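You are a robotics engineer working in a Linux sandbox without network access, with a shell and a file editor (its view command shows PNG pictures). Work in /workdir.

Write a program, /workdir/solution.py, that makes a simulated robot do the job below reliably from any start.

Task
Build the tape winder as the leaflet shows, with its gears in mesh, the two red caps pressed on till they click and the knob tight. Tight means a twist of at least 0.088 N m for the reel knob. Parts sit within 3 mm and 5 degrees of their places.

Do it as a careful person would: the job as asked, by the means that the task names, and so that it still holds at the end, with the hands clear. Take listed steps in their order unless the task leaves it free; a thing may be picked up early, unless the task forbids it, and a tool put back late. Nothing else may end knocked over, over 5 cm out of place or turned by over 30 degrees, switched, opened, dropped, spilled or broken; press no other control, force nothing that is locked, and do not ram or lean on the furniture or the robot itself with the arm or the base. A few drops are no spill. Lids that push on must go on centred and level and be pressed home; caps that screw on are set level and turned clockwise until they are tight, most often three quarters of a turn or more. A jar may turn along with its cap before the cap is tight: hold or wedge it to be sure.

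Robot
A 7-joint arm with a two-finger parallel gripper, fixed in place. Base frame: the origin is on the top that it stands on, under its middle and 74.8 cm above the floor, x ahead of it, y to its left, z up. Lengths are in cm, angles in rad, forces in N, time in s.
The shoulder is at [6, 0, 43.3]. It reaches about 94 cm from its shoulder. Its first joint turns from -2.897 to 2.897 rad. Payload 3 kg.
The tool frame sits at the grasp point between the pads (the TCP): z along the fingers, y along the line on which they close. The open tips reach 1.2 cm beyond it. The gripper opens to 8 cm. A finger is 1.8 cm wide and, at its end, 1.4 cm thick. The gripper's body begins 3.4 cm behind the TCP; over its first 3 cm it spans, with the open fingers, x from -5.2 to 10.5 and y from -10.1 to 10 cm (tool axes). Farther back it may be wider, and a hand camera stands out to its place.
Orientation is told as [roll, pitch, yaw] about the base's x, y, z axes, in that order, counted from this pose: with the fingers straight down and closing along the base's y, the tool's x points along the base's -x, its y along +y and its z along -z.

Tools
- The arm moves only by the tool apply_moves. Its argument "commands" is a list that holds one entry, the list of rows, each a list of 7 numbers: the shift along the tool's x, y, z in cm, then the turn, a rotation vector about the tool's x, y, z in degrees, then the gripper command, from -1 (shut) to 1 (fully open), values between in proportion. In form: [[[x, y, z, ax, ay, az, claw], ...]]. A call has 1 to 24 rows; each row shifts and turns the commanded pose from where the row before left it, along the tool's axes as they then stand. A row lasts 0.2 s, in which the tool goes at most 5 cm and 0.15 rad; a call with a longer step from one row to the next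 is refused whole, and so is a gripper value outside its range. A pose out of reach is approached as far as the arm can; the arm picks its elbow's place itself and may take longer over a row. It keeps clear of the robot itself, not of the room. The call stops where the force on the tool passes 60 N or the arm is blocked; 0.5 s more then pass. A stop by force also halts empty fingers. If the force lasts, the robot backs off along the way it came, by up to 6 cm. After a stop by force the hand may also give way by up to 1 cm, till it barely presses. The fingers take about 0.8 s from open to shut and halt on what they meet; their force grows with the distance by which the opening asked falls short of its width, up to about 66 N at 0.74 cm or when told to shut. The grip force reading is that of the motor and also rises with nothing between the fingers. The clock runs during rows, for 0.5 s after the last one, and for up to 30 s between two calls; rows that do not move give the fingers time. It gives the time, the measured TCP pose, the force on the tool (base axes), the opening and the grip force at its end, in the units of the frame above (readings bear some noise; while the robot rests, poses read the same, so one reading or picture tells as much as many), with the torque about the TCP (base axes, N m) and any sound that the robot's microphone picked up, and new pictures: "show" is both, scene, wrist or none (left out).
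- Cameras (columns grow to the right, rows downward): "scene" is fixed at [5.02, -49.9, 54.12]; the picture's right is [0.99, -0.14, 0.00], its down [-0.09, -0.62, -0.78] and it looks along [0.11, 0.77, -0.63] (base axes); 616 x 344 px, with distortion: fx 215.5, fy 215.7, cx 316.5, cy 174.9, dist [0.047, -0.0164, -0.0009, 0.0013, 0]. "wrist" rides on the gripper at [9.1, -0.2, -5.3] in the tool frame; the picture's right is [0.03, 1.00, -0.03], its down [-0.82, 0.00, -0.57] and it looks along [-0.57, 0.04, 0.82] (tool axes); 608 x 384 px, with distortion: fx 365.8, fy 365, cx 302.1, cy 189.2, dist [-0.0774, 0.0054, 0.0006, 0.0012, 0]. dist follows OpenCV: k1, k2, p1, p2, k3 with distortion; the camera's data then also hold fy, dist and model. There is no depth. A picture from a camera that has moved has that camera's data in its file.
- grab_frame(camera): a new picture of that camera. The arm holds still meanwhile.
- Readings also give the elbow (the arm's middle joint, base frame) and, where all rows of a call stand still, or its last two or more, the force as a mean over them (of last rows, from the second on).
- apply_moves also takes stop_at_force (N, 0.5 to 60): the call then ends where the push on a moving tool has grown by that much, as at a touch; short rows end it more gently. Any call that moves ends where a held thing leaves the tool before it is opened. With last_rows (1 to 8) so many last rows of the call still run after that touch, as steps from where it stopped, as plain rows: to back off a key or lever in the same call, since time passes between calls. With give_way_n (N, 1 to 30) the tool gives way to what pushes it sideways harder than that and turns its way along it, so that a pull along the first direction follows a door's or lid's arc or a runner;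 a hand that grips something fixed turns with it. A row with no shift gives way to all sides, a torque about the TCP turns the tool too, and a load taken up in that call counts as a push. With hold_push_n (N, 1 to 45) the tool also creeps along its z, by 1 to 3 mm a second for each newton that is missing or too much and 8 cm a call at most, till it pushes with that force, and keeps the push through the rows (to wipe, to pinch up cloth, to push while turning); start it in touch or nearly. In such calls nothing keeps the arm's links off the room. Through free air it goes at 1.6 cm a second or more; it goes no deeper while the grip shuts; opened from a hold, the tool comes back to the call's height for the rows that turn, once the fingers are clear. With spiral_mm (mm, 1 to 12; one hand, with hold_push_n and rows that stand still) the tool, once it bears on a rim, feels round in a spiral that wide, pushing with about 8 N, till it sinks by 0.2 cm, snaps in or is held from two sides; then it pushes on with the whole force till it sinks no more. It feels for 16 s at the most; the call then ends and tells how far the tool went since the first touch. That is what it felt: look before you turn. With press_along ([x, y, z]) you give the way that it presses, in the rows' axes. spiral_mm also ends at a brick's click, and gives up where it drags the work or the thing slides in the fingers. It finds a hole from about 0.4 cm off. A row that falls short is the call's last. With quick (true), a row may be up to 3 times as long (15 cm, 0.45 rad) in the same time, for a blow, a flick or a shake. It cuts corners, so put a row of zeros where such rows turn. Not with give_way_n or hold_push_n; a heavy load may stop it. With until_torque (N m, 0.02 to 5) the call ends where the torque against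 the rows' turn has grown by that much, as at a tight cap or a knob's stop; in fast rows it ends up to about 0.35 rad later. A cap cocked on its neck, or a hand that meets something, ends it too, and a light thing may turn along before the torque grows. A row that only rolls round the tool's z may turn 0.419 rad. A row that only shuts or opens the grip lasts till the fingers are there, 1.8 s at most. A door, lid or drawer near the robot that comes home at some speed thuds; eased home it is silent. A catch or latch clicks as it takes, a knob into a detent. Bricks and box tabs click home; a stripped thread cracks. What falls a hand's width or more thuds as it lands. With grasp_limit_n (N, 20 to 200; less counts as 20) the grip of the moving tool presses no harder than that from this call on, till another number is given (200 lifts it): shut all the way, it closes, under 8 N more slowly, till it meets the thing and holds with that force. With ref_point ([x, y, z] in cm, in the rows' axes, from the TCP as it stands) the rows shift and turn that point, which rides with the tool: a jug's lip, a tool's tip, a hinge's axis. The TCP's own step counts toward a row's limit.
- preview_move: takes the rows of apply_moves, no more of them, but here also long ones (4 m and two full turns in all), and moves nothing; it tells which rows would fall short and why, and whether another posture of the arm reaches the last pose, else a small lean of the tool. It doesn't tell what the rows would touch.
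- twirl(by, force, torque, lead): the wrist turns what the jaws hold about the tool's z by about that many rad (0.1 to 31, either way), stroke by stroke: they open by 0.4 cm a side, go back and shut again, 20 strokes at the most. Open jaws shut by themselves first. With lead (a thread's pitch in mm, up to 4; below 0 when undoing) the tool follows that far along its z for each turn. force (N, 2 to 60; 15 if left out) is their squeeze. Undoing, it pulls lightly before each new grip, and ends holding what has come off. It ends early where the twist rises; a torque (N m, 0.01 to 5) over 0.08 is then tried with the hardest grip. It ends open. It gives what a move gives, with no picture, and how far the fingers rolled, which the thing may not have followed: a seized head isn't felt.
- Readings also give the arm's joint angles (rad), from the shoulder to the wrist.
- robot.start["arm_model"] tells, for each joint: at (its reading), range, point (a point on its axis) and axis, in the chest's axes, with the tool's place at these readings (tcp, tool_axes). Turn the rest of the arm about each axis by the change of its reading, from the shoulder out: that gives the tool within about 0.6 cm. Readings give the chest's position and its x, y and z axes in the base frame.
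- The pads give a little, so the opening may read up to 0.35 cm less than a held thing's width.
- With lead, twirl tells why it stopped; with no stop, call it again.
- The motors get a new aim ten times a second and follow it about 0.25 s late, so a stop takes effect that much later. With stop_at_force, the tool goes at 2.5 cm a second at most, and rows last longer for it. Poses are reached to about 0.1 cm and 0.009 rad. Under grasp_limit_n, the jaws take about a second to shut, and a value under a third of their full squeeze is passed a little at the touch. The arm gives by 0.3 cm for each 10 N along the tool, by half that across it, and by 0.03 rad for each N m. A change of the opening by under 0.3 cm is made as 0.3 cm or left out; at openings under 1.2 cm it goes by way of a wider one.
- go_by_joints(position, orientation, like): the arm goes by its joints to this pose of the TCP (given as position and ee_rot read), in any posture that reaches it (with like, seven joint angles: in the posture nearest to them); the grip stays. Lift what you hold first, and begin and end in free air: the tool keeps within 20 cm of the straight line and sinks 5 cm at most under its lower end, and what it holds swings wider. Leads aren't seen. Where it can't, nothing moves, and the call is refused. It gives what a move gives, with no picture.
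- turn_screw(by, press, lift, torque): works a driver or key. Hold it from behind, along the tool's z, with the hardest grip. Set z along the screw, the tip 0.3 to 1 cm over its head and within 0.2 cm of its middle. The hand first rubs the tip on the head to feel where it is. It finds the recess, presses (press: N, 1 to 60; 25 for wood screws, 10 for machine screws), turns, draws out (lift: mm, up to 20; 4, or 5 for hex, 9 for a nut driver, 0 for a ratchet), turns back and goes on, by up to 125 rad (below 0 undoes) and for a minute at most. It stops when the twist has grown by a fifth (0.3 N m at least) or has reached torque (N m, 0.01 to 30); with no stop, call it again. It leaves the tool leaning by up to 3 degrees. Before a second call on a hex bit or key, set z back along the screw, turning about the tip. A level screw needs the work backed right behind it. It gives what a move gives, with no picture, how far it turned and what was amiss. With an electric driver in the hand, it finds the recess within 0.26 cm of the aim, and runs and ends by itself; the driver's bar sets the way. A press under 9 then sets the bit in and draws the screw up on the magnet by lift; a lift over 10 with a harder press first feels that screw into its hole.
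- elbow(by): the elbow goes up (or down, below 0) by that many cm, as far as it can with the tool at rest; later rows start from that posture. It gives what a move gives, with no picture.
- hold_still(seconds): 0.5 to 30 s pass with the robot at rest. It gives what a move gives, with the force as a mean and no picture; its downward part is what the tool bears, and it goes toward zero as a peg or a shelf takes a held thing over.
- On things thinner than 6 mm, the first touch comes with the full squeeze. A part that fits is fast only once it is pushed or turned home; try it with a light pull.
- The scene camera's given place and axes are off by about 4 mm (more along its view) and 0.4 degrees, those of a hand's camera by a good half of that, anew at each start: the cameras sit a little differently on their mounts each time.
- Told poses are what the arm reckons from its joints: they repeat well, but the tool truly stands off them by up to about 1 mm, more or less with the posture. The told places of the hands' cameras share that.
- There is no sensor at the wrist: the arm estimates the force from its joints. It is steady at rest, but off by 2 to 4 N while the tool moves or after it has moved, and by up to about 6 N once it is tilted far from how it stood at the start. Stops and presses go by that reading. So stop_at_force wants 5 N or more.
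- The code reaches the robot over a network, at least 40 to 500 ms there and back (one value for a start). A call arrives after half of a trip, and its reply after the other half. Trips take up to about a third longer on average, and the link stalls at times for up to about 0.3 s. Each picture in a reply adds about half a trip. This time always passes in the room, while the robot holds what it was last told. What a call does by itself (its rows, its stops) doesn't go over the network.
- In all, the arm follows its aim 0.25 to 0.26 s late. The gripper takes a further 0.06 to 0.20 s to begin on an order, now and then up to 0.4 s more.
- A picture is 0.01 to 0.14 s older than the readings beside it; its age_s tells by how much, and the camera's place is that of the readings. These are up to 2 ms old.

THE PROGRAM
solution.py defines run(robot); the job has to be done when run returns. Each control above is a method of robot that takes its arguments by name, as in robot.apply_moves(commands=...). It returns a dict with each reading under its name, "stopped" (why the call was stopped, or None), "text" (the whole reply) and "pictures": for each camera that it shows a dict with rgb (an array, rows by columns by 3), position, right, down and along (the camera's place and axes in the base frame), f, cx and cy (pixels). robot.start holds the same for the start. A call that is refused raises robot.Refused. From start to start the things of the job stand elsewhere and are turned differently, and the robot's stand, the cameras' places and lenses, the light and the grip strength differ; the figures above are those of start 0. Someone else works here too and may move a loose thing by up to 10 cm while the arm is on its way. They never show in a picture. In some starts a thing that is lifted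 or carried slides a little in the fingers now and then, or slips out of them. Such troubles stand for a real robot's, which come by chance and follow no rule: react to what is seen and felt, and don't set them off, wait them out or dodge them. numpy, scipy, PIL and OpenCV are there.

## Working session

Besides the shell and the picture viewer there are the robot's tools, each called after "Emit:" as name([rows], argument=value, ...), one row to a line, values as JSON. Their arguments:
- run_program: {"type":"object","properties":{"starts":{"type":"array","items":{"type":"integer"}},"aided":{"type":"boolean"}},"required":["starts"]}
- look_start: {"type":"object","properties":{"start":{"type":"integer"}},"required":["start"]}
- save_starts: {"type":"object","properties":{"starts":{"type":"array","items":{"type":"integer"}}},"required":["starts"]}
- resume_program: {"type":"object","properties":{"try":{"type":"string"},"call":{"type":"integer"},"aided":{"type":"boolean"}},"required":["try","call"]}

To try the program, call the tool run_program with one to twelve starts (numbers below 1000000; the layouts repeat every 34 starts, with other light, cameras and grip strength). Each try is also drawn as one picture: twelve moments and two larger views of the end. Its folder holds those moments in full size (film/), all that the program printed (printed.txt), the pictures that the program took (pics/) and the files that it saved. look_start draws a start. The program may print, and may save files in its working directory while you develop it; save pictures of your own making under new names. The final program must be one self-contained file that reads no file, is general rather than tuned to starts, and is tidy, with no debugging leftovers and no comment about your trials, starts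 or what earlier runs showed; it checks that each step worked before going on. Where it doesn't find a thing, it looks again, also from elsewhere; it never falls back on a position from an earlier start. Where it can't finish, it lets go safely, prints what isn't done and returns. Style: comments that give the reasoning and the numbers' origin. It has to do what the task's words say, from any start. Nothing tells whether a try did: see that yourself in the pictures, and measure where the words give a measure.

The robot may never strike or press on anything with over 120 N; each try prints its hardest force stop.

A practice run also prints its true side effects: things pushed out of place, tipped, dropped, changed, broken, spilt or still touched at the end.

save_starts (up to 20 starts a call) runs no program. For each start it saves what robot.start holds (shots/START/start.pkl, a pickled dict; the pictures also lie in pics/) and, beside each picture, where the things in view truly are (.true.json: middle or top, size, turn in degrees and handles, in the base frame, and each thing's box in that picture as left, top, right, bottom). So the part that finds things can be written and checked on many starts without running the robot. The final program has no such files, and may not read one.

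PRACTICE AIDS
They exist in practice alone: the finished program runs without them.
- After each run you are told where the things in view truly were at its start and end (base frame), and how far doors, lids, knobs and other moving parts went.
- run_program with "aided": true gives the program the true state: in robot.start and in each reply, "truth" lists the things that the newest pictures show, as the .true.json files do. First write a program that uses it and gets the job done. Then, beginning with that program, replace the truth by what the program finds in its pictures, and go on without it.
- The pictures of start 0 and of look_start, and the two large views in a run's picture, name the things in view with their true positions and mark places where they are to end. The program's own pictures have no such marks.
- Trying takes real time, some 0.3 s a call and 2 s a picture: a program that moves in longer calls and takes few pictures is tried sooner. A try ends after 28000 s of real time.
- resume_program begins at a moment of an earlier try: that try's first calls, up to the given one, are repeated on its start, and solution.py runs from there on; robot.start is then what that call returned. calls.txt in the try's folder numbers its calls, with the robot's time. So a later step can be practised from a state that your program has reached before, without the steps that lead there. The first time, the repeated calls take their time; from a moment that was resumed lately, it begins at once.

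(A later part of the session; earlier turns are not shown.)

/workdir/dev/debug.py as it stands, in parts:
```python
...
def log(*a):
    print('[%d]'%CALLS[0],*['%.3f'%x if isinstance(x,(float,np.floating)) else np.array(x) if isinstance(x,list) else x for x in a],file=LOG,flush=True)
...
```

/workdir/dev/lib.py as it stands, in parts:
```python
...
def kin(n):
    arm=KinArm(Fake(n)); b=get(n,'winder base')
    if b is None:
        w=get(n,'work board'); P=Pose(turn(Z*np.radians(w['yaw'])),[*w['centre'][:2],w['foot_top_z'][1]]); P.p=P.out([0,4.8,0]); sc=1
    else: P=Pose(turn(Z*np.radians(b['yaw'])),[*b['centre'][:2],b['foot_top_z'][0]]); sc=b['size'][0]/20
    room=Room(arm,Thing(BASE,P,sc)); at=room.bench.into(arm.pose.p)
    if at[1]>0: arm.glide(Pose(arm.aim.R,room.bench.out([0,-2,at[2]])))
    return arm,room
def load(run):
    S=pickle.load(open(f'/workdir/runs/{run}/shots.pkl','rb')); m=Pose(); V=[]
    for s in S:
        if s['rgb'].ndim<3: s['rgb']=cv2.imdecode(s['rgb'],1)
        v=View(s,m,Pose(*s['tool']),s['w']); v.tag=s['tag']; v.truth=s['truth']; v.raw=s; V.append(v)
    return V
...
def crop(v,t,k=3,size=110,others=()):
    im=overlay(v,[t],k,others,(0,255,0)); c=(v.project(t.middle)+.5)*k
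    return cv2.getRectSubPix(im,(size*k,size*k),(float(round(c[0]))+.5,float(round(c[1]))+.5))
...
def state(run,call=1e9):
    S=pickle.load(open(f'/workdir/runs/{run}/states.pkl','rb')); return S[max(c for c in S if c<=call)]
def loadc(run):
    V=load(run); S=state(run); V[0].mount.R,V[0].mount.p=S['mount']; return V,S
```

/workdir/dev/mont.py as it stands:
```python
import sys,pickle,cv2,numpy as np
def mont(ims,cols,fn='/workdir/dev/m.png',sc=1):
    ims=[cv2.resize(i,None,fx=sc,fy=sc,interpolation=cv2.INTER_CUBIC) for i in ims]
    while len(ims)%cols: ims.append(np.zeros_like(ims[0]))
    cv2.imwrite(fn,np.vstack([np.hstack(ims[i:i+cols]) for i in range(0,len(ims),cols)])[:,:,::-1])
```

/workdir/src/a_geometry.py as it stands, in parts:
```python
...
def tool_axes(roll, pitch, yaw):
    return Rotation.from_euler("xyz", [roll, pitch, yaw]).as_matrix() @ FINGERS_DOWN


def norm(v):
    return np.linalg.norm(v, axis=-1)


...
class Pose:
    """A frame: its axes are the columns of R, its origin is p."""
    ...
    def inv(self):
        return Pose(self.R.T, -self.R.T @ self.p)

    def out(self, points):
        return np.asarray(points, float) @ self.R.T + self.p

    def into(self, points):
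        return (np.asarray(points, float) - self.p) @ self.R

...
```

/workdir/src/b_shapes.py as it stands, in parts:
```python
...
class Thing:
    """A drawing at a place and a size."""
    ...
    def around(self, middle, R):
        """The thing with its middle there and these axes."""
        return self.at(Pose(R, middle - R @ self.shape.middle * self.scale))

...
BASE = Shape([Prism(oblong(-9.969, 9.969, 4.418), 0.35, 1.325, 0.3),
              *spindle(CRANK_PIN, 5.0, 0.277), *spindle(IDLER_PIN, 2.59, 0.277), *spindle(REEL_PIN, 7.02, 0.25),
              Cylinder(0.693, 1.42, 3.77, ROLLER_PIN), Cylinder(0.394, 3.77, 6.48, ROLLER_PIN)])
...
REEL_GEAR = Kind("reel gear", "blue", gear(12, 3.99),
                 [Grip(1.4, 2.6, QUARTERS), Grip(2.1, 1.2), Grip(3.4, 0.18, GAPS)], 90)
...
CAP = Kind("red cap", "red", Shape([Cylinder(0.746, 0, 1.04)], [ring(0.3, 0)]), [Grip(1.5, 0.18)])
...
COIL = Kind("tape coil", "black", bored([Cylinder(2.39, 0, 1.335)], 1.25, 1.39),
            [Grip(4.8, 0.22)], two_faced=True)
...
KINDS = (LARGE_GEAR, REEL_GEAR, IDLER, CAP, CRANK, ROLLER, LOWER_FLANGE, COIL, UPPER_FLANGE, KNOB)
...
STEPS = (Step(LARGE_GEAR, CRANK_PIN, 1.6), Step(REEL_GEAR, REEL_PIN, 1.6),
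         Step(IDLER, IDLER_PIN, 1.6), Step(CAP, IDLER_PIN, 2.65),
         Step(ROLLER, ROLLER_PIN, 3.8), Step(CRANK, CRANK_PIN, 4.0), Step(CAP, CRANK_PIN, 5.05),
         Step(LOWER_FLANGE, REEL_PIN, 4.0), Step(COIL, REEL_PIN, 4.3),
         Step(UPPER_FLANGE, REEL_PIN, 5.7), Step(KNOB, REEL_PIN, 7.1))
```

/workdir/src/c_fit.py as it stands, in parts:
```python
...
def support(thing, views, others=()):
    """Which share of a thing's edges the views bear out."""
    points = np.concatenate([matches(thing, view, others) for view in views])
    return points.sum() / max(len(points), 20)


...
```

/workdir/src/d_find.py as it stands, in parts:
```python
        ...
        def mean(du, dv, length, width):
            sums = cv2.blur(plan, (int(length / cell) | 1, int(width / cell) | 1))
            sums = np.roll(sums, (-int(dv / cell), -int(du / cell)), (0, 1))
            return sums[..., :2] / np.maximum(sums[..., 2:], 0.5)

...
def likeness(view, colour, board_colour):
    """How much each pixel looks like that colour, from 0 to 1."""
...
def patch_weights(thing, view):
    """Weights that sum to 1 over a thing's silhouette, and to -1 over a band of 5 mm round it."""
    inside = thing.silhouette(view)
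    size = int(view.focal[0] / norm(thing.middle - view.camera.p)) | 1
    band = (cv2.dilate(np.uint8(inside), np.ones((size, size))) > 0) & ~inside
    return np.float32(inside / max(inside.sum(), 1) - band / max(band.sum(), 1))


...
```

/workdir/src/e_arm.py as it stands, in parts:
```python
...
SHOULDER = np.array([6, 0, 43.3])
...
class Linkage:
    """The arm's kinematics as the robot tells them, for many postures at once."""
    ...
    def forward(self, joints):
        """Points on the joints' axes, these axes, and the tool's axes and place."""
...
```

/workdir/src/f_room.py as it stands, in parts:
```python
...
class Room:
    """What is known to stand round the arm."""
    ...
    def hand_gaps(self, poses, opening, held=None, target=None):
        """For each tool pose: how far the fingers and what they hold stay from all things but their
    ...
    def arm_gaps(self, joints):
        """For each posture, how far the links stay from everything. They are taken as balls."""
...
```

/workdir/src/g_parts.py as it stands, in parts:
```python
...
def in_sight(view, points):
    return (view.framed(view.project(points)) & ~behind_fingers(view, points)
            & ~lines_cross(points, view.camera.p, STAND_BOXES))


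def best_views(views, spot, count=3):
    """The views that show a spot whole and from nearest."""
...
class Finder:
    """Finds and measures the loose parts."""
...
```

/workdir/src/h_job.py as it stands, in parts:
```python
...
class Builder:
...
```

```bash
cd /workdir; echo == 21; W=200 dev/lg 025_start21 | grep -n -e '!' -e REFUSED; W=170 dev/lg 025_start21 | awk '/\] tape/{f=1} f' | grep -v -e "  gear" -e gently; cat runs/025_start21/printed.txt | tail -5; ls runs/025_start21 | grep -v "^o"
```

```text
== 21
63:[182]    ! apply_moves snap None False [ 32.29 -37.49   5.6 ]
115:[291]    ! apply_moves snap None False [ 30.31 -34.1    7.98]
143:[348]    ! apply_moves None stopped in row 2: the held thing left the tool; the commanded pose is now the measured one False [ 50.2  -68.49   1.35]
198:[478]    ! twirl None the arm was blocked (upper arm on something outside); the commanded pose is now the measured one False [ 33.91 -40.1    8.86]
205:[489]    ! twirl None the arm was blocked (upper arm on something outside); the commanded pose is now the measured one False [ 33.76 -40.05   8.77]
207:[490]    ! apply_moves None stopped in row 1: the arm was blocked (upper arm on something outside); the commanded pose is now the measured one False [ 33.69 -40.1    8.8 ]
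208:[491]    ! apply_moves None stopped in row 2: the arm was blocked (upper arm on something outside); the commanded pose is now the measured one False [ 33.69 -40.11   8.81]
209:[492]    ! apply_moves None stopped in row 1: the arm was blocked (upper arm on something outside); the commanded pose is now the measured one False [ 32.74 -39.92   8.71]
210:[493]    ! apply_moves None stopped in row 1: the arm was blocked (upper arm on something outside); the commanded pose is now the measured one False [ 32.33 -39.85   8.73]
212:[494]    ! apply_moves None stopped in row 1: the arm was blocked (upper arm on something outside); the commanded pose is now the measured one False [ 31.4  -39.53   8.62]
214:[495]    ! apply_moves None stopped in row 1: the arm was blocked (upper arm on something outside); the commanded pose is now the measured one False [ 29.77 -39.09   8.57]
216:[496]    ! apply_moves None stopped in row 1: the arm was blocked (upper arm on something outside); the commanded pose is now the measured one False [ 29.15 -38.88   8.5 ]
218:[497]    ! apply_moves None stopped in row 1: the arm was blocked (upper arm on something outside); the commanded pose is now the measured one False [ 28.28 -38.69   8.56]
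220:[498]    ! apply_moves None stopped in row 1: the arm was blocked (upper arm on something outside); the commanded pose is now the measured one False [ 27.88 -38.32   8.41]
221:[500]    ! twirl None the arm was blocked; the commanded pose is now the measured one False [ 27.89 -38.27   8.39]
223:[501]    ! apply_moves None stopped in row 2: the arm was blocked (upper arm on something outside); the commanded pose is now the measured one False [ 27.81 -38.27   8.38]
229:[511]    ! twirl None the twist at the wrist rose to the torque asked for False [ 27.97 -38.38   8.23]
244:[555]    ! twirl None the twist at the wrist rose to the torque asked for False [ 28.03 -38.42   8.83]
[326] tape coil
[331]   close 0.812 [ 50.17 -68.52   0.33] [ 0.07  0.01 -0.02] 0.081 detour 0.356
[348]    ! apply_moves None stopped in row 2: the held thing left the tool; the commanded pose is now the measured one False [ 50.2  -68.49   1.35]
[348]   grip [-0.02  0.05 -0.03] -0.102 0.800
[356]   put down [ 27.6  -56.77   1.07] 0.080
[362]   close 0.000 [ 27.57 -56.87   1.22] [-0.03 -0.1   0.05] 0.364 detour 0.000
[362] TROUBLE it no longer lies where it was seen 6.190
[364] tape coil
[377]   base 0.460 1 [-0.05  0.04 -0.03] [-0.08  0.03  0.1 ]
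[382]   close 0.718 [ 27.57 -56.89   1.2 ] [0.02 0.02 0.01] 0.435 detour 0.000
[397]   grip [ 0.04  0.05 -0.05] -0.082 1.200
[398]   mount gaps 0.182 1.444 0.050
[404]   held 0.277 [-0.31 -0.02 -0.02] [-0.02 -1.26 -0.07] 4.720
[404]   base 0.482 1 [ 0.05 -0.01 -0.1 ] [-0.12 -0.03  0.09]
[407]   over [ 0.02 -0.05  0.18]
[409]   down [-0.01 -0.03 -0.08] [-0.9 -1.3  2.8] 4.720 0.800
[414]   base 0.409 1 [ 0.   -0.   -0.05] [-0.18 -0.11 -0.09]
[414]   check 0.718 [-0.04 -0.03  0.09] 0.225
[414] upper flange
[419]   close 0.707 [ 30.7  -66.13   1.21] [0.01 0.07 0.08] 0.236 detour 0.000
[425]   grip [-0.07 -0.    0.04] -0.151 36.800
[426]   mount gaps 0.360 2.992 0.050
[433]   held 0.528 [-0.01 -0.02  0.01] [ 0.01 -0.08  0.  ] 1.850
[433]   base 0.533 1 [-0.02  0.01 -0.11] [-0.12  0.01  0.01]
[436]   over [-0.07  0.01  0.24]
[437]   down [0.   0.02 1.41] [0.  0.5 0.3] 1.850 36.300
[438]   down [-0.04  0.04  0.13] [-1.   2.   6.6] 1.850 36.400
[443]   base 0.449 1 [ 0.03 -0.05 -0.11] [-0.04 -0.04 -0.02]
[443]   check 0.566 [-0.09  0.01  0.12] 0.502
[443] reel knob
[450]   close 0.407 [ 23.96 -48.85   1.17] [ 0.03  0.02 -0.03] 0.590 detour 0.000
[456]   grip [ 0.03  0.03 -0.02] -0.071 34.900
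[457]   mount gaps 0.831 4.202 0.058
[464]   held 0.504 [-0.   -0.02 -0.03] [-0.   -0.79 -0.34] 2.680
[464]   base 0.521 1 [-0.02  0.02 -0.1 ] [ 0.01 -0.05  0.06]
[467]   over [-0.03 -0.01  0.23]
[469]   down [0.02 0.02 0.69] [2.3 4.5 6.6] 2.700 35.800
[472]   twirl [-0.02  0.06 -0.18] 179.691 9.495 None
[475]   twirl [-0.06  0.11 -0.31] 179.303 9.495 None
[478]    ! twirl None the arm was blocked (upper arm on something outside); the commanded pose is now the measured one False [ 33.91 -40.1    8.86]
[478]   twirl [ 0.01  0.05 -0.53] 179.538 8.325 the arm was blocked (upper arm on something outside); the commanded pose is now the measured one
[482]   tighten -0.058 [-4.8  2.8 13.5] 2.660 36.800
[483]   tighten -0.019 [-4.8  1.9 10.3] 2.660 36.300
[484]   tighten 0.001 [-4.1  2.3 10.3] 2.660 36.500
[485]   tighten -0.059 [-6.   3.  13.6] 2.660 36.300
[486]   tighten -0.099 [-5.   2.2 11.3] 2.660 36.200
[489]    ! twirl None the arm was blocked (upper arm on something outside); the commanded pose is now the measured one False [ 33.76 -40.05   8.77]
[489]   twirl [-0.14  0.1  -0.62] 179.271 1.501 the arm was blocked (upper arm on something outside); the commanded pose is now the measured one
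[490]    ! apply_moves None stopped in row 1: the arm was blocked (upper arm on something outside); the commanded pose is now the measured one False [ 33.69 -40.1    8.8 
[491]    ! apply_moves None stopped in row 2: the arm was blocked (upper arm on something outside); the commanded pose is now the measured one False [ 33.69 -40.11   8.81
[492]    ! apply_moves None stopped in row 1: the arm was blocked (upper arm on something outside); the commanded pose is now the measured one False [ 32.74 -39.92   8.71
[493]    ! apply_moves None stopped in row 1: the arm was blocked (upper arm on something outside); the commanded pose is now the measured one False [ 32.33 -39.85   8.73
[493]   tighten 0.031 [ 5.  -4.2 -5.4] 2.680 35.900
[494]    ! apply_moves None stopped in row 1: the arm was blocked (upper arm on something outside); the commanded pose is now the measured one False [ 31.4  -39.53   8.62
[494]   tighten -0.051 [8.8 9.2 4.4] 2.680 36.500
[495]    ! apply_moves None stopped in row 1: the arm was blocked (upper arm on something outside); the commanded pose is now the measured one False [ 29.77 -39.09   8.57
[495]   tighten -0.045 [-1.3 -3.  -7.4] 2.720 37.600
[496]    ! apply_moves None stopped in row 1: the arm was blocked (upper arm on something outside); the commanded pose is now the measured one False [ 29.15 -38.88   8.5 
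[496]   tighten -0.209 [-4.8 -3.6 -9.9] 2.720 37.900
[497]    ! apply_moves None stopped in row 1: the arm was blocked (upper arm on something outside); the commanded pose is now the measured one False [ 28.28 -38.69   8.56
[497]   tighten -0.168 [-3.7 -4.  -7.1] 2.720 37.100
[498]    ! apply_moves None stopped in row 1: the arm was blocked (upper arm on something outside); the commanded pose is now the measured one False [ 27.88 -38.32   8.41
[500]    ! twirl None the arm was blocked; the commanded pose is now the measured one False [ 27.89 -38.27   8.39]
[500]   twirl [-6.01  1.88 -1.  ] 173.169 0.000 the arm was blocked; the commanded pose is now the measured one
[501]    ! apply_moves None stopped in row 2: the arm was blocked (upper arm on something outside); the commanded pose is now the measured one False [ 27.81 -38.27   8.38
[504]   tighten 0.160 [-1.4  3.4 11.7] 2.680 35.900
[505]   tighten 0.060 [-1.8  3.  10.1] 2.680 35.700
[506]   tighten 0.080 [-2.   3.  11.4] 2.680 35.800
[507]   tighten -0.011 [ 0.1  5.4 12. ] 2.680 35.700
[508]   tighten 0.050 [ 0.8  5.7 11.5] 2.680 35.600
[511]    ! twirl None the twist at the wrist rose to the torque asked for False [ 27.97 -38.38   8.23]
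[511]   twirl [-5.93  1.77 -1.16] 179.402 3.700 the twist at the wrist rose to the torque asked for
[515]   tighten 0.030 [-1.6  0.5 10.3] 2.740 36.700
[516]   tighten -0.011 [-0.3  1.9 12.4] 2.740 36.300
[517]   tighten 0.210 [-1.2  2.5 12.1] 2.740 35.500
[518]   tighten 0.529 [-2.4 -0.3 12. ] 2.720 35.100
[525]   base 0.043 11 [-0.06  0.09  0.  ] [0.  0.  0.2]
[525] TROUBLE the base isn't where it stood 4.810
[527] reel knob
[540]   base 0.419 11 [-5.62  1.88 -0.05] [ -0.04   0.06 -22.98]
[545]   close 0.402 [ 27.97 -38.38   8.27] [0.02 0.02 0.03] 0.477 detour 0.000
[550]   grip [0.09 0.03 0.07] -0.091 35.700
[552]   down [0.08 0.   0.07] [-1.   3.2  8.7] 2.680 36.400
[555]    ! twirl None the twist at the wrist rose to the torque asked for False [ 28.03 -38.42   8.83]
[555]   twirl [ 0.01 -0.02  0.01] 179.666 0.035 the twist at the wrist rose to the torque asked for
[559]   tighten 0.421 [-3.5  4.2 13.1] 2.680 36.100
[560]   tighten 0.311 [-1.5  1.4 12.9] 2.720 36.700
[567]   base 0.547 1 [ 0.07 -0.05 -0.1 ] [-0.05 -0.   -0.05]
[567]   check 0.381 [-0.09 -0.01  0.13] 0.252
[568] real 2165.989 cpu 226.169
tape coil: it no longer lies where it was seen
reel knob: the base isn't where it stood
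The winder is built.
calls.txt
film
film.png
log.txt
pics
printed.txt
shots.pkl
solution.py
states.pkl
trace.pkl
```

```bash
cd /workdir; echo == 9;  W=170 dev/lg 025_start9 | awk '/\] crank/{f=1} /\] lower/{f=0} f' | grep -v -e "  gear" -e gently | tail -45; echo == 20;  W=170 dev/lg 025_start20 | awk '/\] crank/{f=1} /\] lower/{f=0} f' | grep -v -e gently; echo == 25; head -120 runs/025_start25/log.txt | cut -c1-150 | awk '/\] idler/{exit} 1' | grep -e "reel gear" -e TROUBLE -e "large gear" -e close
```

```text
== 9
[361]   close 0.659 [ 17.97 -48.9    0.02] [-0.02  0.02  0.04] 0.417 detour 0.331
[365] TROUBLE the fingers didn't get down round it 2.050
[367] red cap
[381]   base 0.472 1 [ 0.01  0.04 -0.07] [-0.06 -0.03  0.07]
[386]   close 0.647 [ 18.   -48.85   0.17] [ 0.03 -0.02  0.18] 5.228 detour 0.223
[393]   close 0.774 [ 17.99 -48.87   0.06] [-0.01 -0.02 -0.11] 0.919 detour 0.268
[400]   close 0.755 [ 17.99 -48.86   0.04] [-0.    0.01 -0.02] 1.298 detour 0.214
[404] TROUBLE the fingers didn't get down round it 2.080
[406] red cap
[420]   base 0.502 1 [-0.01 -0.03 -0.01] [-0.02 -0.   -0.06]
[425]   close 0.714 [ 17.99 -48.86  -0.03] [-0.05  0.   -0.07] 1.964 detour 0.334
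[432]   close 0.664 [ 17.98 -48.9    0.03] [-0.02 -0.04  0.06] 0.393 detour 0.317
[436] TROUBLE the fingers didn't get down round it 2.020
[438] red cap
[452]   base 0.499 1 [-0.    0.   -0.04] [-0.03  0.    0.06]
[457]   close 0.781 [ 18.   -48.86   0.05] [0.03 0.02 0.04] 1.152 detour 0.195
[463]   grip [-0.01  0.03  0.04] -0.094 36.900
[465] REFUSED go_by_joints it found no way there; nothing moved
[466] REFUSED go_by_joints it found no way there; nothing moved
[467] REFUSED go_by_joints it found no way there; nothing moved
[468] REFUSED go_by_joints it found no way there; nothing moved
[469] REFUSED go_by_joints it found no way there; nothing moved
[470] REFUSED go_by_joints it found no way there; nothing moved
[471] REFUSED go_by_joints it found no way there; nothing moved
[472] REFUSED go_by_joints it found no way there; nothing moved
[473] REFUSED go_by_joints it found no way there; nothing moved
[478]   put down [ 22.16 -39.95   0.93] 0.458
[485]   close 0.721 [ 22.18 -39.93   0.89] [0.02 0.02 0.  ] 0.204 detour 0.000
[491]   grip [-0.03 -0.04 -0.08] -0.094 36.700
[492]   mount gaps 0.148 2.621 0.050
[498]   held 0.401 [0.02 0.02 0.  ] [-0.01 -0.71 -0.01] 1.350
[498]   base 0.379 1 [ 0.05  0.05 -0.03] [-0.04  0.05 -0.15]
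[501]   over [-0.03 -0.01  0.18]
[502]   down [ 0.   -0.04  0.18] [-0.8  1.1  0.2] 1.350 36.300
[507]   press [-0.02 -0.06  0.43] [-1.3 -0.2  0.8] []
[508]   press [-0.01 -0.07  0.4 ] [-1.7  1.2  5.8] []
[509]   press [-0.02 -0.06  0.39] [-1.  1. 11.] []
[510]   press [-0.01 -0.07  0.38] [-1.9  2.2 17.1] []
[511]   press [ 0.01 -0.07  0.38] [-2.8  3.4 22.7] []
[512]   press [ 0.01 -0.08  0.38] [-3.3  4.1 26.1] []
[513]   press [ 0.01 -0.09  0.36] [-4.2  5.2 32. ] []
[514]    ! apply_moves snap None False [ 28.22 -27.97   7.66]
[514]   press [-0.02 -0.07  0.24] [-4.5  6.4 35.9] ['snap']
[518]   base 0.426 1 [-0.04  0.05 -0.06] [-0.07 -0.06  0.26]
[518]   check 0.577 [0.03 0.03 0.17] 0.643
== 20
[196] crank
[203]   close 0.487 [27.05 -1.91  2.25] [ 0.   -0.02 -0.12] 0.413 detour 0.197
[209]   grip [ 0.09 -0.01 -0.01] -0.099 35.800
[217]   put down [ 45.59 -33.93   2.26] 0.331
[223]   close 0.468 [ 45.6  -33.89   2.36] [0.   0.04 0.02] 0.748 detour 0.000
[229]   grip [-0.01  0.01  0.05] -0.099 36.300
[230]   mount gaps 0.714 2.377 0.043
[237]   held 0.395 [ 0.02  0.02 -0.01] [-0.01  0.77 -1.62] 2.760
[237]   base 0.404 1 [-0.01  0.04 -0.06] [-0.08 -0.05  0.49]
[237]   gear -0.486 0.645
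[237]   gear -0.653 0.526
[240]   over [-0.01  0.03  0.23]
[241]   down [0.04 0.04 0.09] [-0.9 -0.3  1.3] 2.760 36.800
[247]   base 0.513 1 [-0.05  0.02  0.03] [ 0.06 -0.07 -0.55]
[247]   gear -1.011 0.682
[247]   gear 0.458 0.585
[247]   check 0.316 [ 0.06 -0.06  0.12] 2.060
[247] TROUBLE it doesn't sit on its seat 3.670
[249] crank
[262]   base 0.537 1 [ 0.05 -0.08 -0.05] [-0.07 -0.01  0.14]
[262]   gear -1.235 0.480
[262]   gear 0.216 0.532
[267]   close 0.475 [ 38.73 -13.62   6.55] [ 0.02 -0.03 -0.04] 5.300 detour 0.000
[272]   grip [-0.    0.   -0.01] -0.099 35.600
[273]   down [-0.06 -0.    0.11] [-0.8  1.3 -0.3] 2.760 35.400
[279]   base 0.514 1 [-0.02  0.07  0.03] [ 0.08 -0.12 -0.09]
[279]   gear -1.596 0.665
[279]   gear 0.218 0.576
[279]   check 0.406 [ 0.06 -0.07  0.08] 3.274
[279] red cap
[284]   close 0.841 [ 28.49 -31.98   0.23] [-0.03 -0.01  0.06] 0.440 detour 0.205
[288] TROUBLE the fingers didn't get down round it 3.040
[290] red cap
[296] REFUSED go_by_joints it found no way there; nothing moved
[308]   base 0.491 1 [-0.02 -0.04 -0.07] [-0.07  0.05  0.13]
[308]   gear -1.786 0.577
[308]   gear -0.034 0.485
[313]   close 0.688 [ 28.49 -31.99   0.2 ] [ 0.01 -0.03 -0.04] 0.650 detour 0.197
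[319]   grip [-0.01  0.04 -0.04] -0.089 38.000
[327]   put down [ 47.6  -37.93   1.09] 0.512
[334]   close 0.729 [ 47.61 -37.92   1.07] [ 0.01  0.   -0.02] 0.115 detour 0.000
[340]   grip [ 0.03 -0.01 -0.03] -0.089 37.300
[341]   mount gaps 0.150 2.400 0.050
[348]   held 0.483 [-0.01 -0.02 -0.03] [ 0.01  0.16 -0.  ] 1.500
[348]   base 0.531 1 [0.02 0.04 0.02] [ 0.08 -0.12  0.06]
[348]   gear -1.783 0.650
[348]   gear 0.095 0.556
[351]   over [-0.01  0.    0.17]
[352]   down [0.02 0.01 0.16] [ 0.  -2.6  0.9] 1.500 37.300
[357]   press [0.05 0.03 0.36] [-1.1 -0.4 -0.3] []
[358]   press [0.07 0.02 0.34] [-1.8  0.   4.8] []
[359]   press [ 0.09 -0.    0.33] [-1.3  2.7 10.5] []
[360]   press [ 0.09 -0.    0.32] [-2.9  3.4 16.4] []
[361]   press [ 0.11 -0.01  0.3 ] [-4.7  3.8 22.6] []
[362]   press [ 0.11 -0.    0.3 ] [-3.9  1.8 24.5] []
[363]    ! apply_moves snap None False [ 39.84 -14.35   8.42]
[363]   press [0.09 0.03 0.22] [-6.6  5.2 33.4] ['snap']
[367]   base 0.543 1 [0.01 0.   0.03] [-0.02 -0.   -0.12]
[367]   gear -1.622 0.689
[367]   gear 0.155 0.599
[367]   check 0.640 [ 0.03 -0.03  0.01] 0.619
== 25
[26]   stock  large gear 0.485 [32.7  18.3   2.34] 0.230
[26]   stock  reel gear 0.363 [71.67 30.49  2.62] 0.415
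[26] large gear
[31]   close 0.092 [29.1  19.15  5.29] [-3.6   0.85  2.96] 139.818 detour 0.000
[31] TROUBLE it no longer lies where it was seen 2.670
[33] large gear
[46]   stock  large gear 0.494 [26.65 22.91  2.35] 0.453
[52]   close 0.541 [26.63 22.92  2.31] [-0.02  0.01 -0.04] 0.289 detour 0.000
[76] reel gear
[89] TROUBLE it is nowhere to be seen 7.990
[91] reel gear
[104]   stock THOROUGH reel gear 0.383 [71.67 30.53  2.58] 0.388
[109]   close 0.418 [71.66 30.52  2.57] [-0.   -0.01 -0.02] 0.101 detour 0.000
```

```bash
cd /workdir/dev && cat >> lib.py <<'E'
def restored(run,call):
    V,_=loadc(run); s=state(run,call); arm,room=kin(int(run.split('start')[1])); sc=s['base'][1]; P=lambda p:Pose(*p)
    arm.linkage=Linkage(s['start']); arm.camera=V[0].tool.inv()@V[0].told; room=Room(arm,Thing(BASE,P(s['base'][0]),sc))
    room.bench,room.board,room.leaflet,room.leaflet_width=P(s['bench']),s['board'],P(s['leaflet']),s['lw']
    room.loose=[(KINDS[k],Thing(KINDS[k].shape,P(p),sc)) for k,p in s['loose']]; room.mounted={STEPS[k]:Thing(STEPS[k].kind.shape,P(p),sc) for k,p in s['mounted']}
    B=Builder.__new__(Builder); B.arm,B.room,B.finder,B.failed=arm,room,Finder(room,s['col']),[]; arm.mount=V[0].mount
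    return V,B
def trace(run): return [(c,n,Pose(tool_axes(*r['ee_rot']),r['position']),np.array(r['joint angles']),r) for c,n,r in pickle.load(open(f'/workdir/runs/{run}/trace.pkl','rb'))]
E
cat > t20.py <<'E'
from lib import *
for run in ('025_start21','025_start9','025_start11'):
    V,B=restored(run,450); room=B.room; print(run,room.bench.into(SHOULDER))
    T=trace(run)
    for k,(c,n,P,q,r) in enumerate(T[:-1]):
        if (n=='twirl' or T[k+1][1]=='twirl') and c<490+300*('21' not in run): print(c,n[:5],r['position'],q,'arm',room.arm_gaps(q[None]),'elbow',room.bench.into(B.arm.linkage.forward(q[None])[0][0,3]))
for run,a,b in (('025_start9',359,366),('025_start9',399,405),('025_start9',457,464),('025_start20',283,289),('025_start20',313,320)):
    V,B=restored(run,a); room=B.room; print(run,room.board, [room.bench.into(t.middle) for k,t in room.loose if k is CAP],[(t['size'],t['centre'],t['yaw']) for t in V[0].truth if t['name']=='work board'],room.bench.out(room.board.mean(0)))
    for c,n,P,q,r in trace(run):
        if a<=c<=b: print(c,n[:5],room.bench.into(P.p),r['ee_rot'],r['wrist_force'],r['gripper_width'],room.hand_gaps([P],r['gripper_width'])[:,0])
E
python3 t20.py; grep -h "^36[0-5] " ../runs/025_start9/calls.txt
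```

```text
025_start21 [-47.75  -2.97  42.8 ]
471 apply [33.82, -40.16, 9.41] [-1.5   0.63  0.42  2.31 -0.8   0.34  0.52] arm [14.59] elbow [-24.27 -11.4   63.88]
472 twirl [33.88, -40.09, 9.21] [-0.91  0.56 -0.04  2.37  0.1   0.21 -0.04] arm [3.54] elbow [-24.05  -0.52  65.14]
474 apply [33.88, -40.13, 9.23] [-0.9   0.56 -0.04  2.37  0.07  0.22 -0.1 ] arm [3.43] elbow [-24.07  -0.41  65.14]
475 twirl [33.84, -40.04, 9.08] [-0.78  0.57 -0.13  2.36  0.27  0.23 -0.15] arm [1.24] elbow [-24.22   1.81  64.93]
477 apply [33.89, -40.09, 9.06] [-0.81  0.57 -0.11  2.36  0.25  0.21 -0.23] arm [1.74] elbow [-24.13   1.31  64.94]
478 twirl [33.91, -40.1, 8.86] [-0.28  0.7  -0.55  2.28  1.    0.42  1.8 ] arm [-7.84] elbow [-25.89  11.35  62.37]
488 apply [33.9, -40.15, 8.81] [-0.68  0.59 -0.21  2.34  0.47  0.24 -0.02] arm [-0.67] elbow [-24.24   3.78  64.44]
489 twirl [33.76, -40.05, 8.77] [-0.27  0.71 -0.56  2.28  1.03  0.43  1.8 ] arm [-8.] elbow [-25.91  11.53  62.27]
025_start9 [-41.6   -0.81  42.92]
668 apply [32.46, -33.49, 9.02] [-1.49  0.57  0.4   2.47 -1.    0.25  0.65] arm [13.99] elbow [-20.08 -10.75  65.41]
669 twirl [32.41, -33.42, 8.79] [-0.97  0.5   0.05  2.56 -0.09  0.09  0.05] arm [4.6] elbow [-19.19  -1.59  66.69]
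671 apply [32.39, -33.44, 8.82] [-0.96  0.5   0.03  2.56 -0.11  0.08 -0.01] arm [4.44] elbow [-19.23  -1.44  66.73]
672 twirl [32.4, -33.4, 8.66] [-0.86  0.5  -0.01  2.55  0.2   0.1  -0.17] arm [2.48] elbow [-19.15   0.53  66.62]
674 apply [32.45, -33.39, 8.66] [-0.83  0.5  -0.03  2.55  0.16  0.09 -0.21] arm [2.11] elbow [-19.17   0.9   66.62]
675 twirl [32.42, -33.43, 8.5] [-0.77  0.51 -0.07  2.54  0.35  0.11 -0.27] arm [0.89] elbow [-19.1    2.13  66.43]
677 apply [32.41, -33.45, 8.49] [-0.78  0.52 -0.06  2.54  0.31  0.09 -0.33] arm [1.05] elbow [-19.03   1.97  66.38]
678 twirl [32.42, -33.42, 8.44] [-0.28  0.6  -0.42  2.46  1.08  0.27  1.61] arm [-7.46] elbow [-20.29  10.79  64.79]
688 apply [32.41, -33.4, 8.44] [-0.7   0.52 -0.1   2.53  0.52  0.1  -0.08] arm [-0.36] elbow [-19.05   3.41  66.18]
689 twirl [32.44, -33.48, 8.42] [-0.29  0.6  -0.42  2.45  1.11  0.27  1.59] arm [-7.43] elbow [-20.24  10.75  64.77]
699 apply [32.44, -33.51, 8.41] [-0.69  0.53 -0.1   2.52  0.56  0.11 -0.12] arm [-0.61] elbow [-19.03   3.67  66.12]
700 twirl [32.5, -33.45, 8.35] [-0.36  0.58 -0.35  2.46  1.02  0.23  1.09] arm [-6.11] elbow [-19.88   9.37  65.1 ]
025_start11 [-45.23  -8.82  43.29]
480 apply [49.81, 16.96, 9.24] [ 0.28  0.54  0.06  2.42 -0.16  0.18  0.21] arm [9.01] elbow [-22.14  -5.94  66.21]
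481 twirl [49.69, 16.89, 9.04] [ 0.36  0.54 -0.    2.44 -0.07  0.15  0.25] arm [7.51] elbow [-22.3   -4.42  66.13]
483 apply [49.7, 16.89, 9.03] [ 0.31  0.54  0.04  2.43 -0.1   0.17  0.16] arm [8.46] elbow [-22.14  -5.39  66.13]
484 twirl [49.64, 16.87, 8.86] [ 0.33  0.55  0.03  2.43 -0.02  0.17  0.18] arm [7.99] elbow [-22.12  -4.91  66.04]
486 apply [49.68, 16.84, 8.86] [ 0.33  0.55  0.02  2.43 -0.05  0.17  0.13] arm [8.02] elbow [-22.09  -4.94  66.01]
487 twirl [49.65, 16.89, 8.71] [0.36 0.55 0.01 2.42 0.   0.17 0.17] arm [7.58] elbow [-22.08  -4.49  65.92]
489 apply [49.65, 16.92, 8.7] [ 0.34  0.55  0.02  2.42 -0.03  0.17  0.12] arm [7.82] elbow [-22.04  -4.74  65.92]
490 twirl [49.66, 16.89, 8.55] [ 0.49  0.56 -0.07  2.41  0.27  0.18  0.63] arm [5.21] elbow [-22.47  -2.05  65.71]
025_start9 [[-31.4  -19.7   -0.82]
 [ 31.4    9.8    0.  ]] [array([  4.59, -20.77,  -0.36])] [([62.8, 29.7, 0.9], [27.9, -35.7, 0.0], -53.0)] [ 27.83 -35.66  -0.03]
359 go_by [  5.1  -24.64   8.92] [0.007, -0.347, -2.362] [0.9, 0.8, 0.0] 2.86 [30.6   8.28  8.35]
360 apply [  5.14 -24.68   6.96] [0.007, -0.346, -2.362] [1.3, 0.8, 0.1] 2.86 [30.32  6.32  6.5 ]
362 apply [  5.1  -24.65   6.95] [0.007, -0.346, -2.362] [1.5, 0.7, -0.1] 2.05 [30.76  6.32  6.49]
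363 apply [  4.64 -20.44   6.85] [-0.007, -0.203, -2.356] [-0.1, 0.1, 0.9] 2.05 [5.39 5.47 6.86]
364 apply [  4.53 -20.45   2.38] [-0.007, -0.201, -2.358] [0.1, 0.3, 0.8] 2.05 [1.07 1.01 3.58]
365 apply [  4.59 -20.56   1.45] [-0.005, -0.201, -2.356] [1.7, -0.1, 1.7] 2.05 [0.31 0.08 2.73]
366 apply [  4.59 -20.56   1.45] [-0.005, -0.201, -2.356] [0.1, 1.0, 0.0] 2.94 [0.74 0.08 2.73]
025_start9 [[-31.4  -19.7   -0.82]
 [ 31.4    9.8    0.  ]] [array([  4.6 , -20.81,  -0.36])] [([62.8, 29.7, 0.9], [27.9, -35.7, 0.0], -53.0)] [ 27.83 -35.66  -0.03]
399 apply [  5.21 -15.98   6.92] [0.007, 0.197, 0.529] [0.2, 0.7, -0.8] 2.08 [28.11  5.55  8.42]
401 apply [  5.2  -15.98   6.92] [0.007, 0.195, 0.531] [0.0, 0.6, -0.9] 2.08 [28.11  5.55  8.43]
402 apply [  4.57 -20.43   6.86] [-0.003, 0.201, 0.52] [0.6, 1.7, 0.6] 2.08 [5.42 5.5  9.21]
403 apply [  4.62 -20.37   2.43] [-0.003, 0.202, 0.52] [0.0, 1.0, 1.8] 2.08 [1.13 1.07 5.18]
404 apply [  4.65 -20.67   1.46] [-0.01, 0.2, 0.527] [0.4, 0.3, -0.5] 2.08 [0.3  0.08 4.2 ]
405 apply [  4.66 -20.66   1.46] [-0.01, 0.2, 0.527] [0.5, 0.2, -0.8] 3.0 [0.75 0.07 4.2 ]
025_start9 [[-31.4  -19.7   -0.82]
 [ 31.4    9.8    0.  ]] [array([  4.6 , -20.8 ,  -0.35])] [([62.8, 29.7, 0.9], [27.9, -35.7, 0.0], -53.0)] [ 27.83 -35.66  -0.03]
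458 apply [  5.16 -15.98   6.87] [-0.016, 0.195, 0.522] [1.0, 0.5, 0.6] 2.08 [28.12  5.48  8.41]
459 apply [  4.62 -20.33   6.88] [0.0, 0.199, 0.525] [0.3, 1.2, -0.2] 2.08 [5.44 5.52 9.19]
460 apply [  4.61 -20.33   2.51] [0.0, 0.201, 0.525] [-0.1, 0.2, -0.2] 2.08 [1.2  1.15 5.27]
461 apply [  4.61 -20.77   1.28] [0.0, 0.201, 0.525] [1.0, 0.6, 0.2] 2.08 [0.33 0.11 4.04]
462 apply [  4.59 -20.8    0.72] [0.01, 0.202, 0.527] [-0.5, -0.1, 1.3] 2.08 [0.32 0.04 3.45]
463 apply [  4.55 -20.77   0.67] [0.011, 0.202, 0.52] [-2.1, -0.2, 0.3] 1.35 [-0.09  0.04  3.39]
464 apply [  4.6  -20.38   2.6 ] [0.009, 0.197, 0.524] [-0.4, 0.5, 0.7] 1.35 [1.19 1.25 5.36]
025_start20 [[-30.8  -19.6   -0.82]
 [ 30.8    9.8    0.  ]] [array([ -4.78, -20.79,  -0.36])] [([61.7, 29.5, 0.9], [42.0, -22.2, 0.1], -37.0)] [ 41.97 -22.25   0.13]
283 apply [ -4.17 -15.99   6.87] [0.002, 0.201, 0.783] [-1.3, -0.8, 1.4] 3.04 [4.55 5.51 8.39]
285 apply [ -4.17 -15.98   6.86] [0.002, 0.199, 0.783] [-1.5, -0.7, 1.3] 3.04 [4.54 5.5  8.39]
286 apply [ -4.78 -20.46   6.85] [0.002, 0.197, 0.786] [-0.8, 1.7, -1.1] 3.04 [5.4  5.5  8.37]
287 apply [ -4.78 -20.41   2.58] [0.002, 0.199, 0.784] [-1.0, 0.2, 0.7] 3.04 [1.38 1.23 4.17]
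288 apply [ -4.72 -20.69   1.36] [0.002, 0.199, 0.784] [0.6, 1.2, 1.7] 3.04 [0.68 0.03 3.09]
289 apply [ -4.73 -20.68   1.38] [0.002, 0.199, 0.785] [-1.2, 1.5, 3.2] 3.92 [1.13 0.04 3.1 ]
025_start20 [[-30.8  -19.6   -0.82]
 [ 30.8    9.8    0.  ]] [array([ -4.8 , -20.82,  -0.3 ])] [([61.7, 29.5, 0.9], [42.0, -22.2, 0.1], -37.0)] [ 41.97 -22.25   0.13]
314 apply [ -4.27 -24.9    6.87] [-0.003, -0.196, -2.095] [-1.5, 1.9, 0.5] 2.97 [6.05 6.33 7.52]
315 apply [ -4.88 -20.46   6.87] [-0.007, -0.204, -2.094] [-0.1, -0.8, 0.8] 2.97 [5.34 5.49 7.65]
316 apply [ -4.87 -20.44   2.6 ] [-0.007, -0.202, -2.093] [0.1, 0.3, 1.1] 2.97 [1.34 1.23 4.15]
317 apply [ -4.82 -20.71   1.14] [-0.007, -0.202, -2.093] [0.7, -0.3, 1.4] 2.97 [0.69 0.08 2.69]
318 apply [ -4.74 -20.81   0.74] [-0.016, -0.199, -2.091] [-0.2, 0.4, 1.0] 2.97 [0.64 0.08 2.3 ]
319 apply [ -4.75 -20.82   0.73] [-0.016, -0.199, -2.091] [-0.2, 0.4, 1.1] 1.5 [-0.09  0.16  2.29]
320 apply [ -4.9  -20.39   2.58] [-0.009, -0.202, -2.093] [0.2, 0.8, -1.0] 1.5 [1.06 1.21 4.13]
360 636.8 s apply_moves
361 637.0 s grab_frame
362 639.4 s apply_moves
363 640.5 s apply_moves
364 644.4 s apply_moves
365 646.4 s apply_moves
```

```bash
cd /workdir/dev && cat > t21.py <<'E'
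from lib import *
import os
for run in sorted(r for r in os.listdir('/workdir/runs') if r.startswith(sys.argv[1])):
    s=state(run); arm,room=kin(int(run.split('start')[1])); arm.linkage=Linkage(s['start']); room.bench=Pose(*s['bench']); room.leaflet,room.leaflet_width,room.board=Pose(*s['leaflet']),s['lw'],s['board']
    T=trace(run); g=room.arm_gaps(np.array([t[3] for t in T])); first=min([k for k,t in enumerate(T) if t[1]=='twirl']+[len(T)-1])
    k=g[:first].argmin(); F=np.array([norm(np.array(t[4]['wrist_force'])) for t in T])
    print(run,'min gap %.1f at'%g[k],T[k][0],T[k][2].p,T[k][3],'twirl %.1f'%g[first:].min(),'maxF %.0f'%F.max())
E
python3 t21.py 025; cat > t20.py <<'E'
from lib import *
V,B=restored('025_start25',76); ims=[]
t=[t for k,t in state('025_start25',33)['loose'] if k==1][0]; th=Thing(REEL_GEAR.shape,Pose(*t),B.room.base.scale)
vs=best_views([v for v in V if 76<v.tag<=89],th.middle)+[v for v in V if 104<v.tag<=109]
print([support(th,[v]) for v in vs])
ims=[crop(v,th,3,100) for v in vs][:4]
V,B=restored('025_start21',326); vs=[v for v in V if 356<v.tag<=362]
th=Thing(COIL.shape,Pose(),B.room.base.scale).around(np.array([27.57,-56.87,1.22]),np.eye(3))
print([((patch_weights(th,v)*likeness(v,'black',B.finder.board_colour)).sum(),in_sight(v,th.cloud).mean()) for v in vs],support(th,vs))
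while len(ims)<4: ims.append(0*ims[0])
cv2.imwrite('m.png',np.vstack([cv2.resize(np.hstack(ims),(1216,304)),np.hstack([v.rgb for v in vs])])[...,::-1])
E
python3 t20.py
```

```text
025_start11 min gap -7.4 at 88 [22.12 14.16  6.87] [ 1.55  0.54 -0.52  2.83  1.85  0.48 -3.63] twirl 5.2 maxF 39
025_start14 min gap 5.8 at 267 [23.6  22.67  1.59] [ 0.62  0.81  0.37  2.75  0.63 -0.47 -2.58] twirl 13.8 maxF 14
025_start15 min gap -3.2 at 200 [ 21.91 -15.09   7.14] [-0.08  0.58 -0.15  2.74  1.94 -0.01 -2.42] twirl 1.7 maxF 43
025_start17 min gap 3.5 at 39 [35.02 -9.43 11.53] [-0.26  0.31  0.16  2.87  0.92 -0.06 -0.34] twirl 0.0 maxF 16
025_start18 min gap 0.0 at 333 [ 21.79 -17.51   9.9 ] [-0.24  0.41 -0.11  2.91  1.27 -0.07 -1.87] twirl 1.0 maxF 35
025_start20 min gap 1.3 at 299 [ 22.91 -23.14  31.37] [-0.15 -1.04 -0.9   3.03 -1.08  1.11 -1.57] twirl 2.1 maxF 40
025_start21 min gap -0.5 at 38 [ 27.62 -24.17  11.72] [-0.62  0.31 -0.02  2.82  0.85  0.01 -0.46] twirl -8.0 maxF 40
025_start24 min gap 3.4 at 201 [19.32 21.9   9.53] [ 1.2   0.41 -0.26  3.02 -0.36 -0.29 -1.91] twirl 10.6 maxF 31
025_start25 min gap 3.5 at 53 [26.62 27.38  9.44] [ 0.88  0.41 -0.02  2.8  -0.26 -0.08 -0.48] twirl 8.8 maxF 48
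025_start28 min gap 3.1 at 324 [32.13 12.87  1.69] [ 0.47  0.75 -0.02  2.79 -0.04 -0.41 -0.29] twirl 8.1 maxF 45
025_start8 min gap 5.0 at 214 [21.3  24.69  6.94] [ 1.05  0.51 -0.03  2.9  -0.03 -0.28 -2.09] twirl 9.5 maxF 14
025_start9 min gap 0.0 at 35 [ 22.22 -18.95   4.08] [-0.93  0.68  0.08  2.93  0.12 -0.47 -3.31] twirl -7.5 maxF 40
[np.float64(0.2758503972520289), np.float64(0.39432016585617674), np.float64(0.24796889626956758), np.float64(0.3252493769691326), np.float64(0.24372783063739611)]
[(np.float32(0.25059605), np.float64(1.0)), (np.float32(-0.109012365), np.float64(0.875))] 0.7197466875980302
```

View /workdir/dev/m.png

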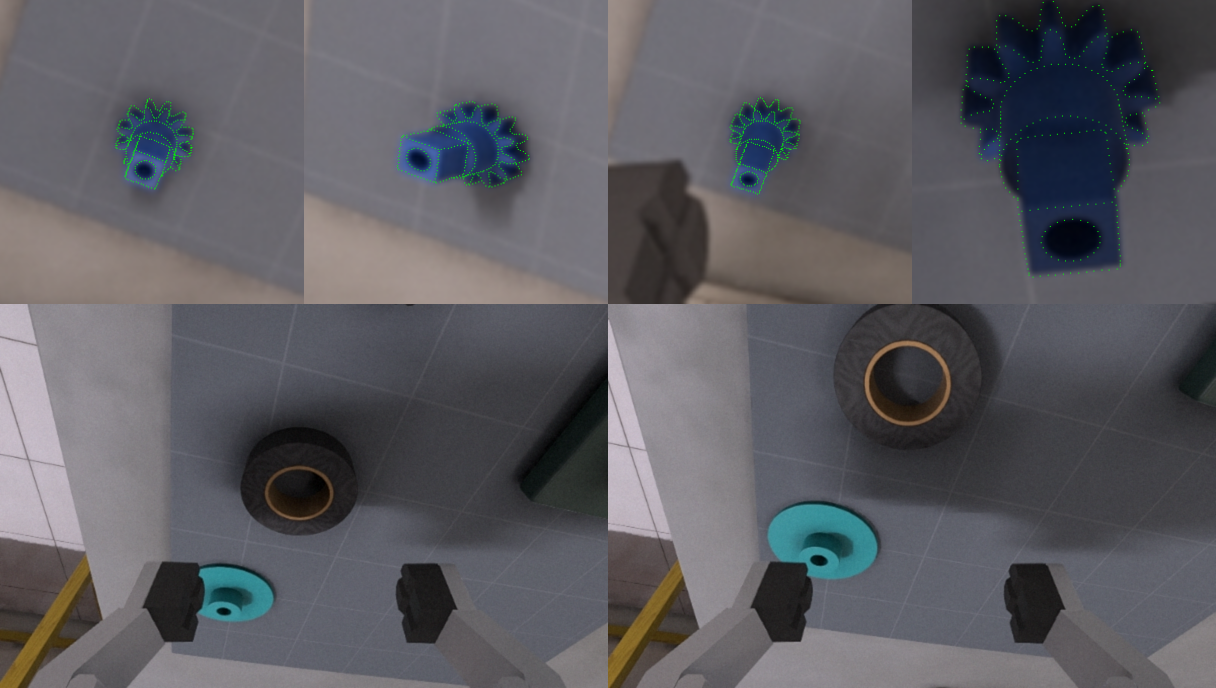

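```bash
cd /workdir/dev && cat > t22.py <<'E'
import re,glob,collections,sys,numpy as np
D=collections.defaultdict(list)
for f in sorted(sum((glob.glob('/workdir/runs/%s*/log.txt'%a) for a in sys.argv[1:]),[])):
    cur=None; s=f.split('start')[1].split('/')[0]
    for l in open(f):
        m=re.match(r'\[\d+\] ([a-z][a-z ]+)$',l.strip())
        if m: cur=m[1]
        m=re.match(r'\[\d+\]   stock (THOROUGH)? ([a-z ]+) ([\d.]+)',l)
        if m: D['stock',m[2]].append((float(m[3]),s))
        m=re.match(r'\[\d+\]   (close|held|check|base) ([\d.]+)',l)
        if m: D[m[1],cur if m[1]!='base' else ''].append((float(m[2]),s))
        m=re.match(r'\[\d+\] base .* ([\d.]+)$',l.strip())
        if m: D['calib',''].append((float(m[1]),s))
for k in sorted(D):
    v=sorted(D[k]); print('%-6s %-13s med %.2f'%(*k,v[len(v)//2][0]),' '.join('%.2f(%s)'%x for x in v[:7]))
E
python3 t22.py 022 025
```

```text
base                 med 0.48 0.04(21) 0.27(28) 0.32(2) 0.33(8) 0.33(11) 0.33(6) 0.33(2)
calib                med 0.59 0.49(8) 0.52(25) 0.54(11) 0.54(2) 0.55(19) 0.56(17) 0.57(15)
check  crank         med 0.46 0.32(20) 0.37(25) 0.39(22) 0.40(21) 0.41(20) 0.41(28) 0.43(28)
check  guide roller  med 0.55 0.47(28) 0.48(19) 0.48(8) 0.49(11) 0.49(2) 0.51(25) 0.51(17)
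check  idler gear    med 0.69 0.60(8) 0.60(25) 0.62(11) 0.63(17) 0.64(1) 0.64(15) 0.65(2)
check  large gear    med 0.61 0.36(8) 0.52(25) 0.55(11) 0.56(6) 0.57(19) 0.57(2) 0.58(15)
check  lower flange  med 0.67 0.53(28) 0.56(19) 0.58(9) 0.60(21) 0.61(17) 0.63(25) 0.63(2)
check  red cap       med 0.63 0.43(8) 0.47(8) 0.48(19) 0.49(15) 0.50(2) 0.53(23) 0.53(2)
check  reel gear     med 0.48 0.35(22) 0.39(11) 0.39(2) 0.39(8) 0.40(17) 0.42(28) 0.43(21)
check  reel knob     med 0.40 0.26(8) 0.32(11) 0.36(25) 0.36(18) 0.36(6) 0.37(28) 0.37(2)
check  tape coil     med 0.72 0.54(11) 0.56(8) 0.62(25) 0.62(15) 0.63(28) 0.72(2) 0.72(21)
check  upper flange  med 0.57 0.47(28) 0.50(11) 0.51(8) 0.54(2) 0.55(19) 0.55(15) 0.55(20)
close  crank         med 0.49 0.39(2) 0.40(11) 0.41(28) 0.42(25) 0.44(19) 0.44(2) 0.44(17)
close  guide roller  med 0.61 0.52(22) 0.53(19) 0.55(15) 0.56(2) 0.56(28) 0.57(2) 0.57(25)
close  idler gear    med 0.70 0.43(8) 0.60(25) 0.61(17) 0.62(22) 0.62(11) 0.62(28) 0.63(2)
close  large gear    med 0.62 0.00(23) 0.09(25) 0.13(14) 0.20(28) 0.54(19) 0.54(25) 0.55(18)
close  lower flange  med 0.72 0.44(28) 0.59(8) 0.60(22) 0.60(24) 0.61(11) 0.63(21) 0.64(19)
close  red cap       med 0.71 0.00(22) 0.58(11) 0.61(8) 0.62(22) 0.62(11) 0.63(23) 0.63(21)
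close  reel gear     med 0.53 0.41(2) 0.42(25) 0.42(19) 0.45(8) 0.47(21) 0.47(15) 0.48(28)
close  reel knob     med 0.42 0.34(8) 0.34(22) 0.36(17) 0.39(15) 0.40(2) 0.40(25) 0.40(19)
close  tape coil     med 0.72 0.00(21) 0.50(23) 0.61(8) 0.61(11) 0.66(25) 0.67(19) 0.68(19)
close  upper flange  med 0.68 0.58(22) 0.61(19) 0.62(2) 0.62(28) 0.63(23) 0.64(8) 0.64(15)
held   crank         med 0.47 0.14(29) 0.23(28) 0.29(25) 0.30(28) 0.32(28) 0.33(9) 0.34(22)
held   guide roller  med 0.58 0.22(2) 0.48(11) 0.52(28) 0.53(2) 0.55(28) 0.55(23) 0.55(1)
held   idler gear    med 0.44 0.37(20) 0.38(11) 0.39(8) 0.42(25) 0.43(19) 0.43(15) 0.43(17)
held   large gear    med 0.61 0.52(25) 0.53(15) 0.54(11) 0.54(8) 0.56(17) 0.57(21) 0.57(23)
held   lower flange  med 0.56 0.47(19) 0.49(15) 0.49(22) 0.50(28) 0.51(2) 0.51(18) 0.52(23)
held   red cap       med 0.46 0.26(15) 0.30(2) 0.31(25) 0.32(19) 0.34(28) 0.35(8) 0.37(15)
held   reel gear     med 0.53 0.44(11) 0.44(8) 0.45(2) 0.47(19) 0.47(25) 0.47(15) 0.51(24)
held   reel knob     med 0.52 0.38(22) 0.44(2) 0.46(15) 0.48(16) 0.48(8) 0.49(17) 0.49(25)
held   tape coil     med 0.39 0.25(24) 0.27(19) 0.28(2) 0.28(21) 0.28(22) 0.30(11) 0.33(25)
held   upper flange  med 0.52 0.43(15) 0.46(25) 0.47(11) 0.48(19) 0.48(2) 0.48(8) 0.48(28)
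stock  crank         med 0.54 0.41(15) 0.46(25) 0.46(18) 0.47(8) 0.47(25) 0.48(2) 0.48(2)
stock  guide roller  med 0.60 0.48(8) 0.51(2) 0.55(11) 0.56(2) 0.57(2) 0.58(15) 0.58(28)
stock  idler gear    med 0.57 0.38(25) 0.39(25) 0.44(25) 0.46(8) 0.46(11) 0.46(25) 0.49(19)
stock  large gear    med 0.55 0.47(19) 0.48(25) 0.48(8) 0.49(25) 0.51(11) 0.51(23) 0.52(1)
stock  lower flange  med 0.73 0.63(6) 0.65(28) 0.66(24) 0.66(22) 0.66(19) 0.68(2) 0.68(2)
stock  red cap       med 0.73 0.60(25) 0.60(8) 0.62(9) 0.64(8) 0.65(9) 0.67(9) 0.67(17)
stock  reel gear     med 0.47 0.36(25) 0.38(25) 0.41(8) 0.42(11) 0.45(28) 0.45(23) 0.45(2)
stock  reel knob     med 0.47 0.40(19) 0.40(25) 0.42(24) 0.42(6) 0.42(28) 0.43(28) 0.43(19)
stock  tape coil     med 0.76 0.57(25) 0.58(25) 0.58(25) 0.59(2) 0.59(25) 0.59(2) 0.62(11)
stock  upper flange  med 0.76 0.63(2) 0.65(2) 0.65(2) 0.66(2) 0.67(23) 0.67(25) 0.68(24)
```

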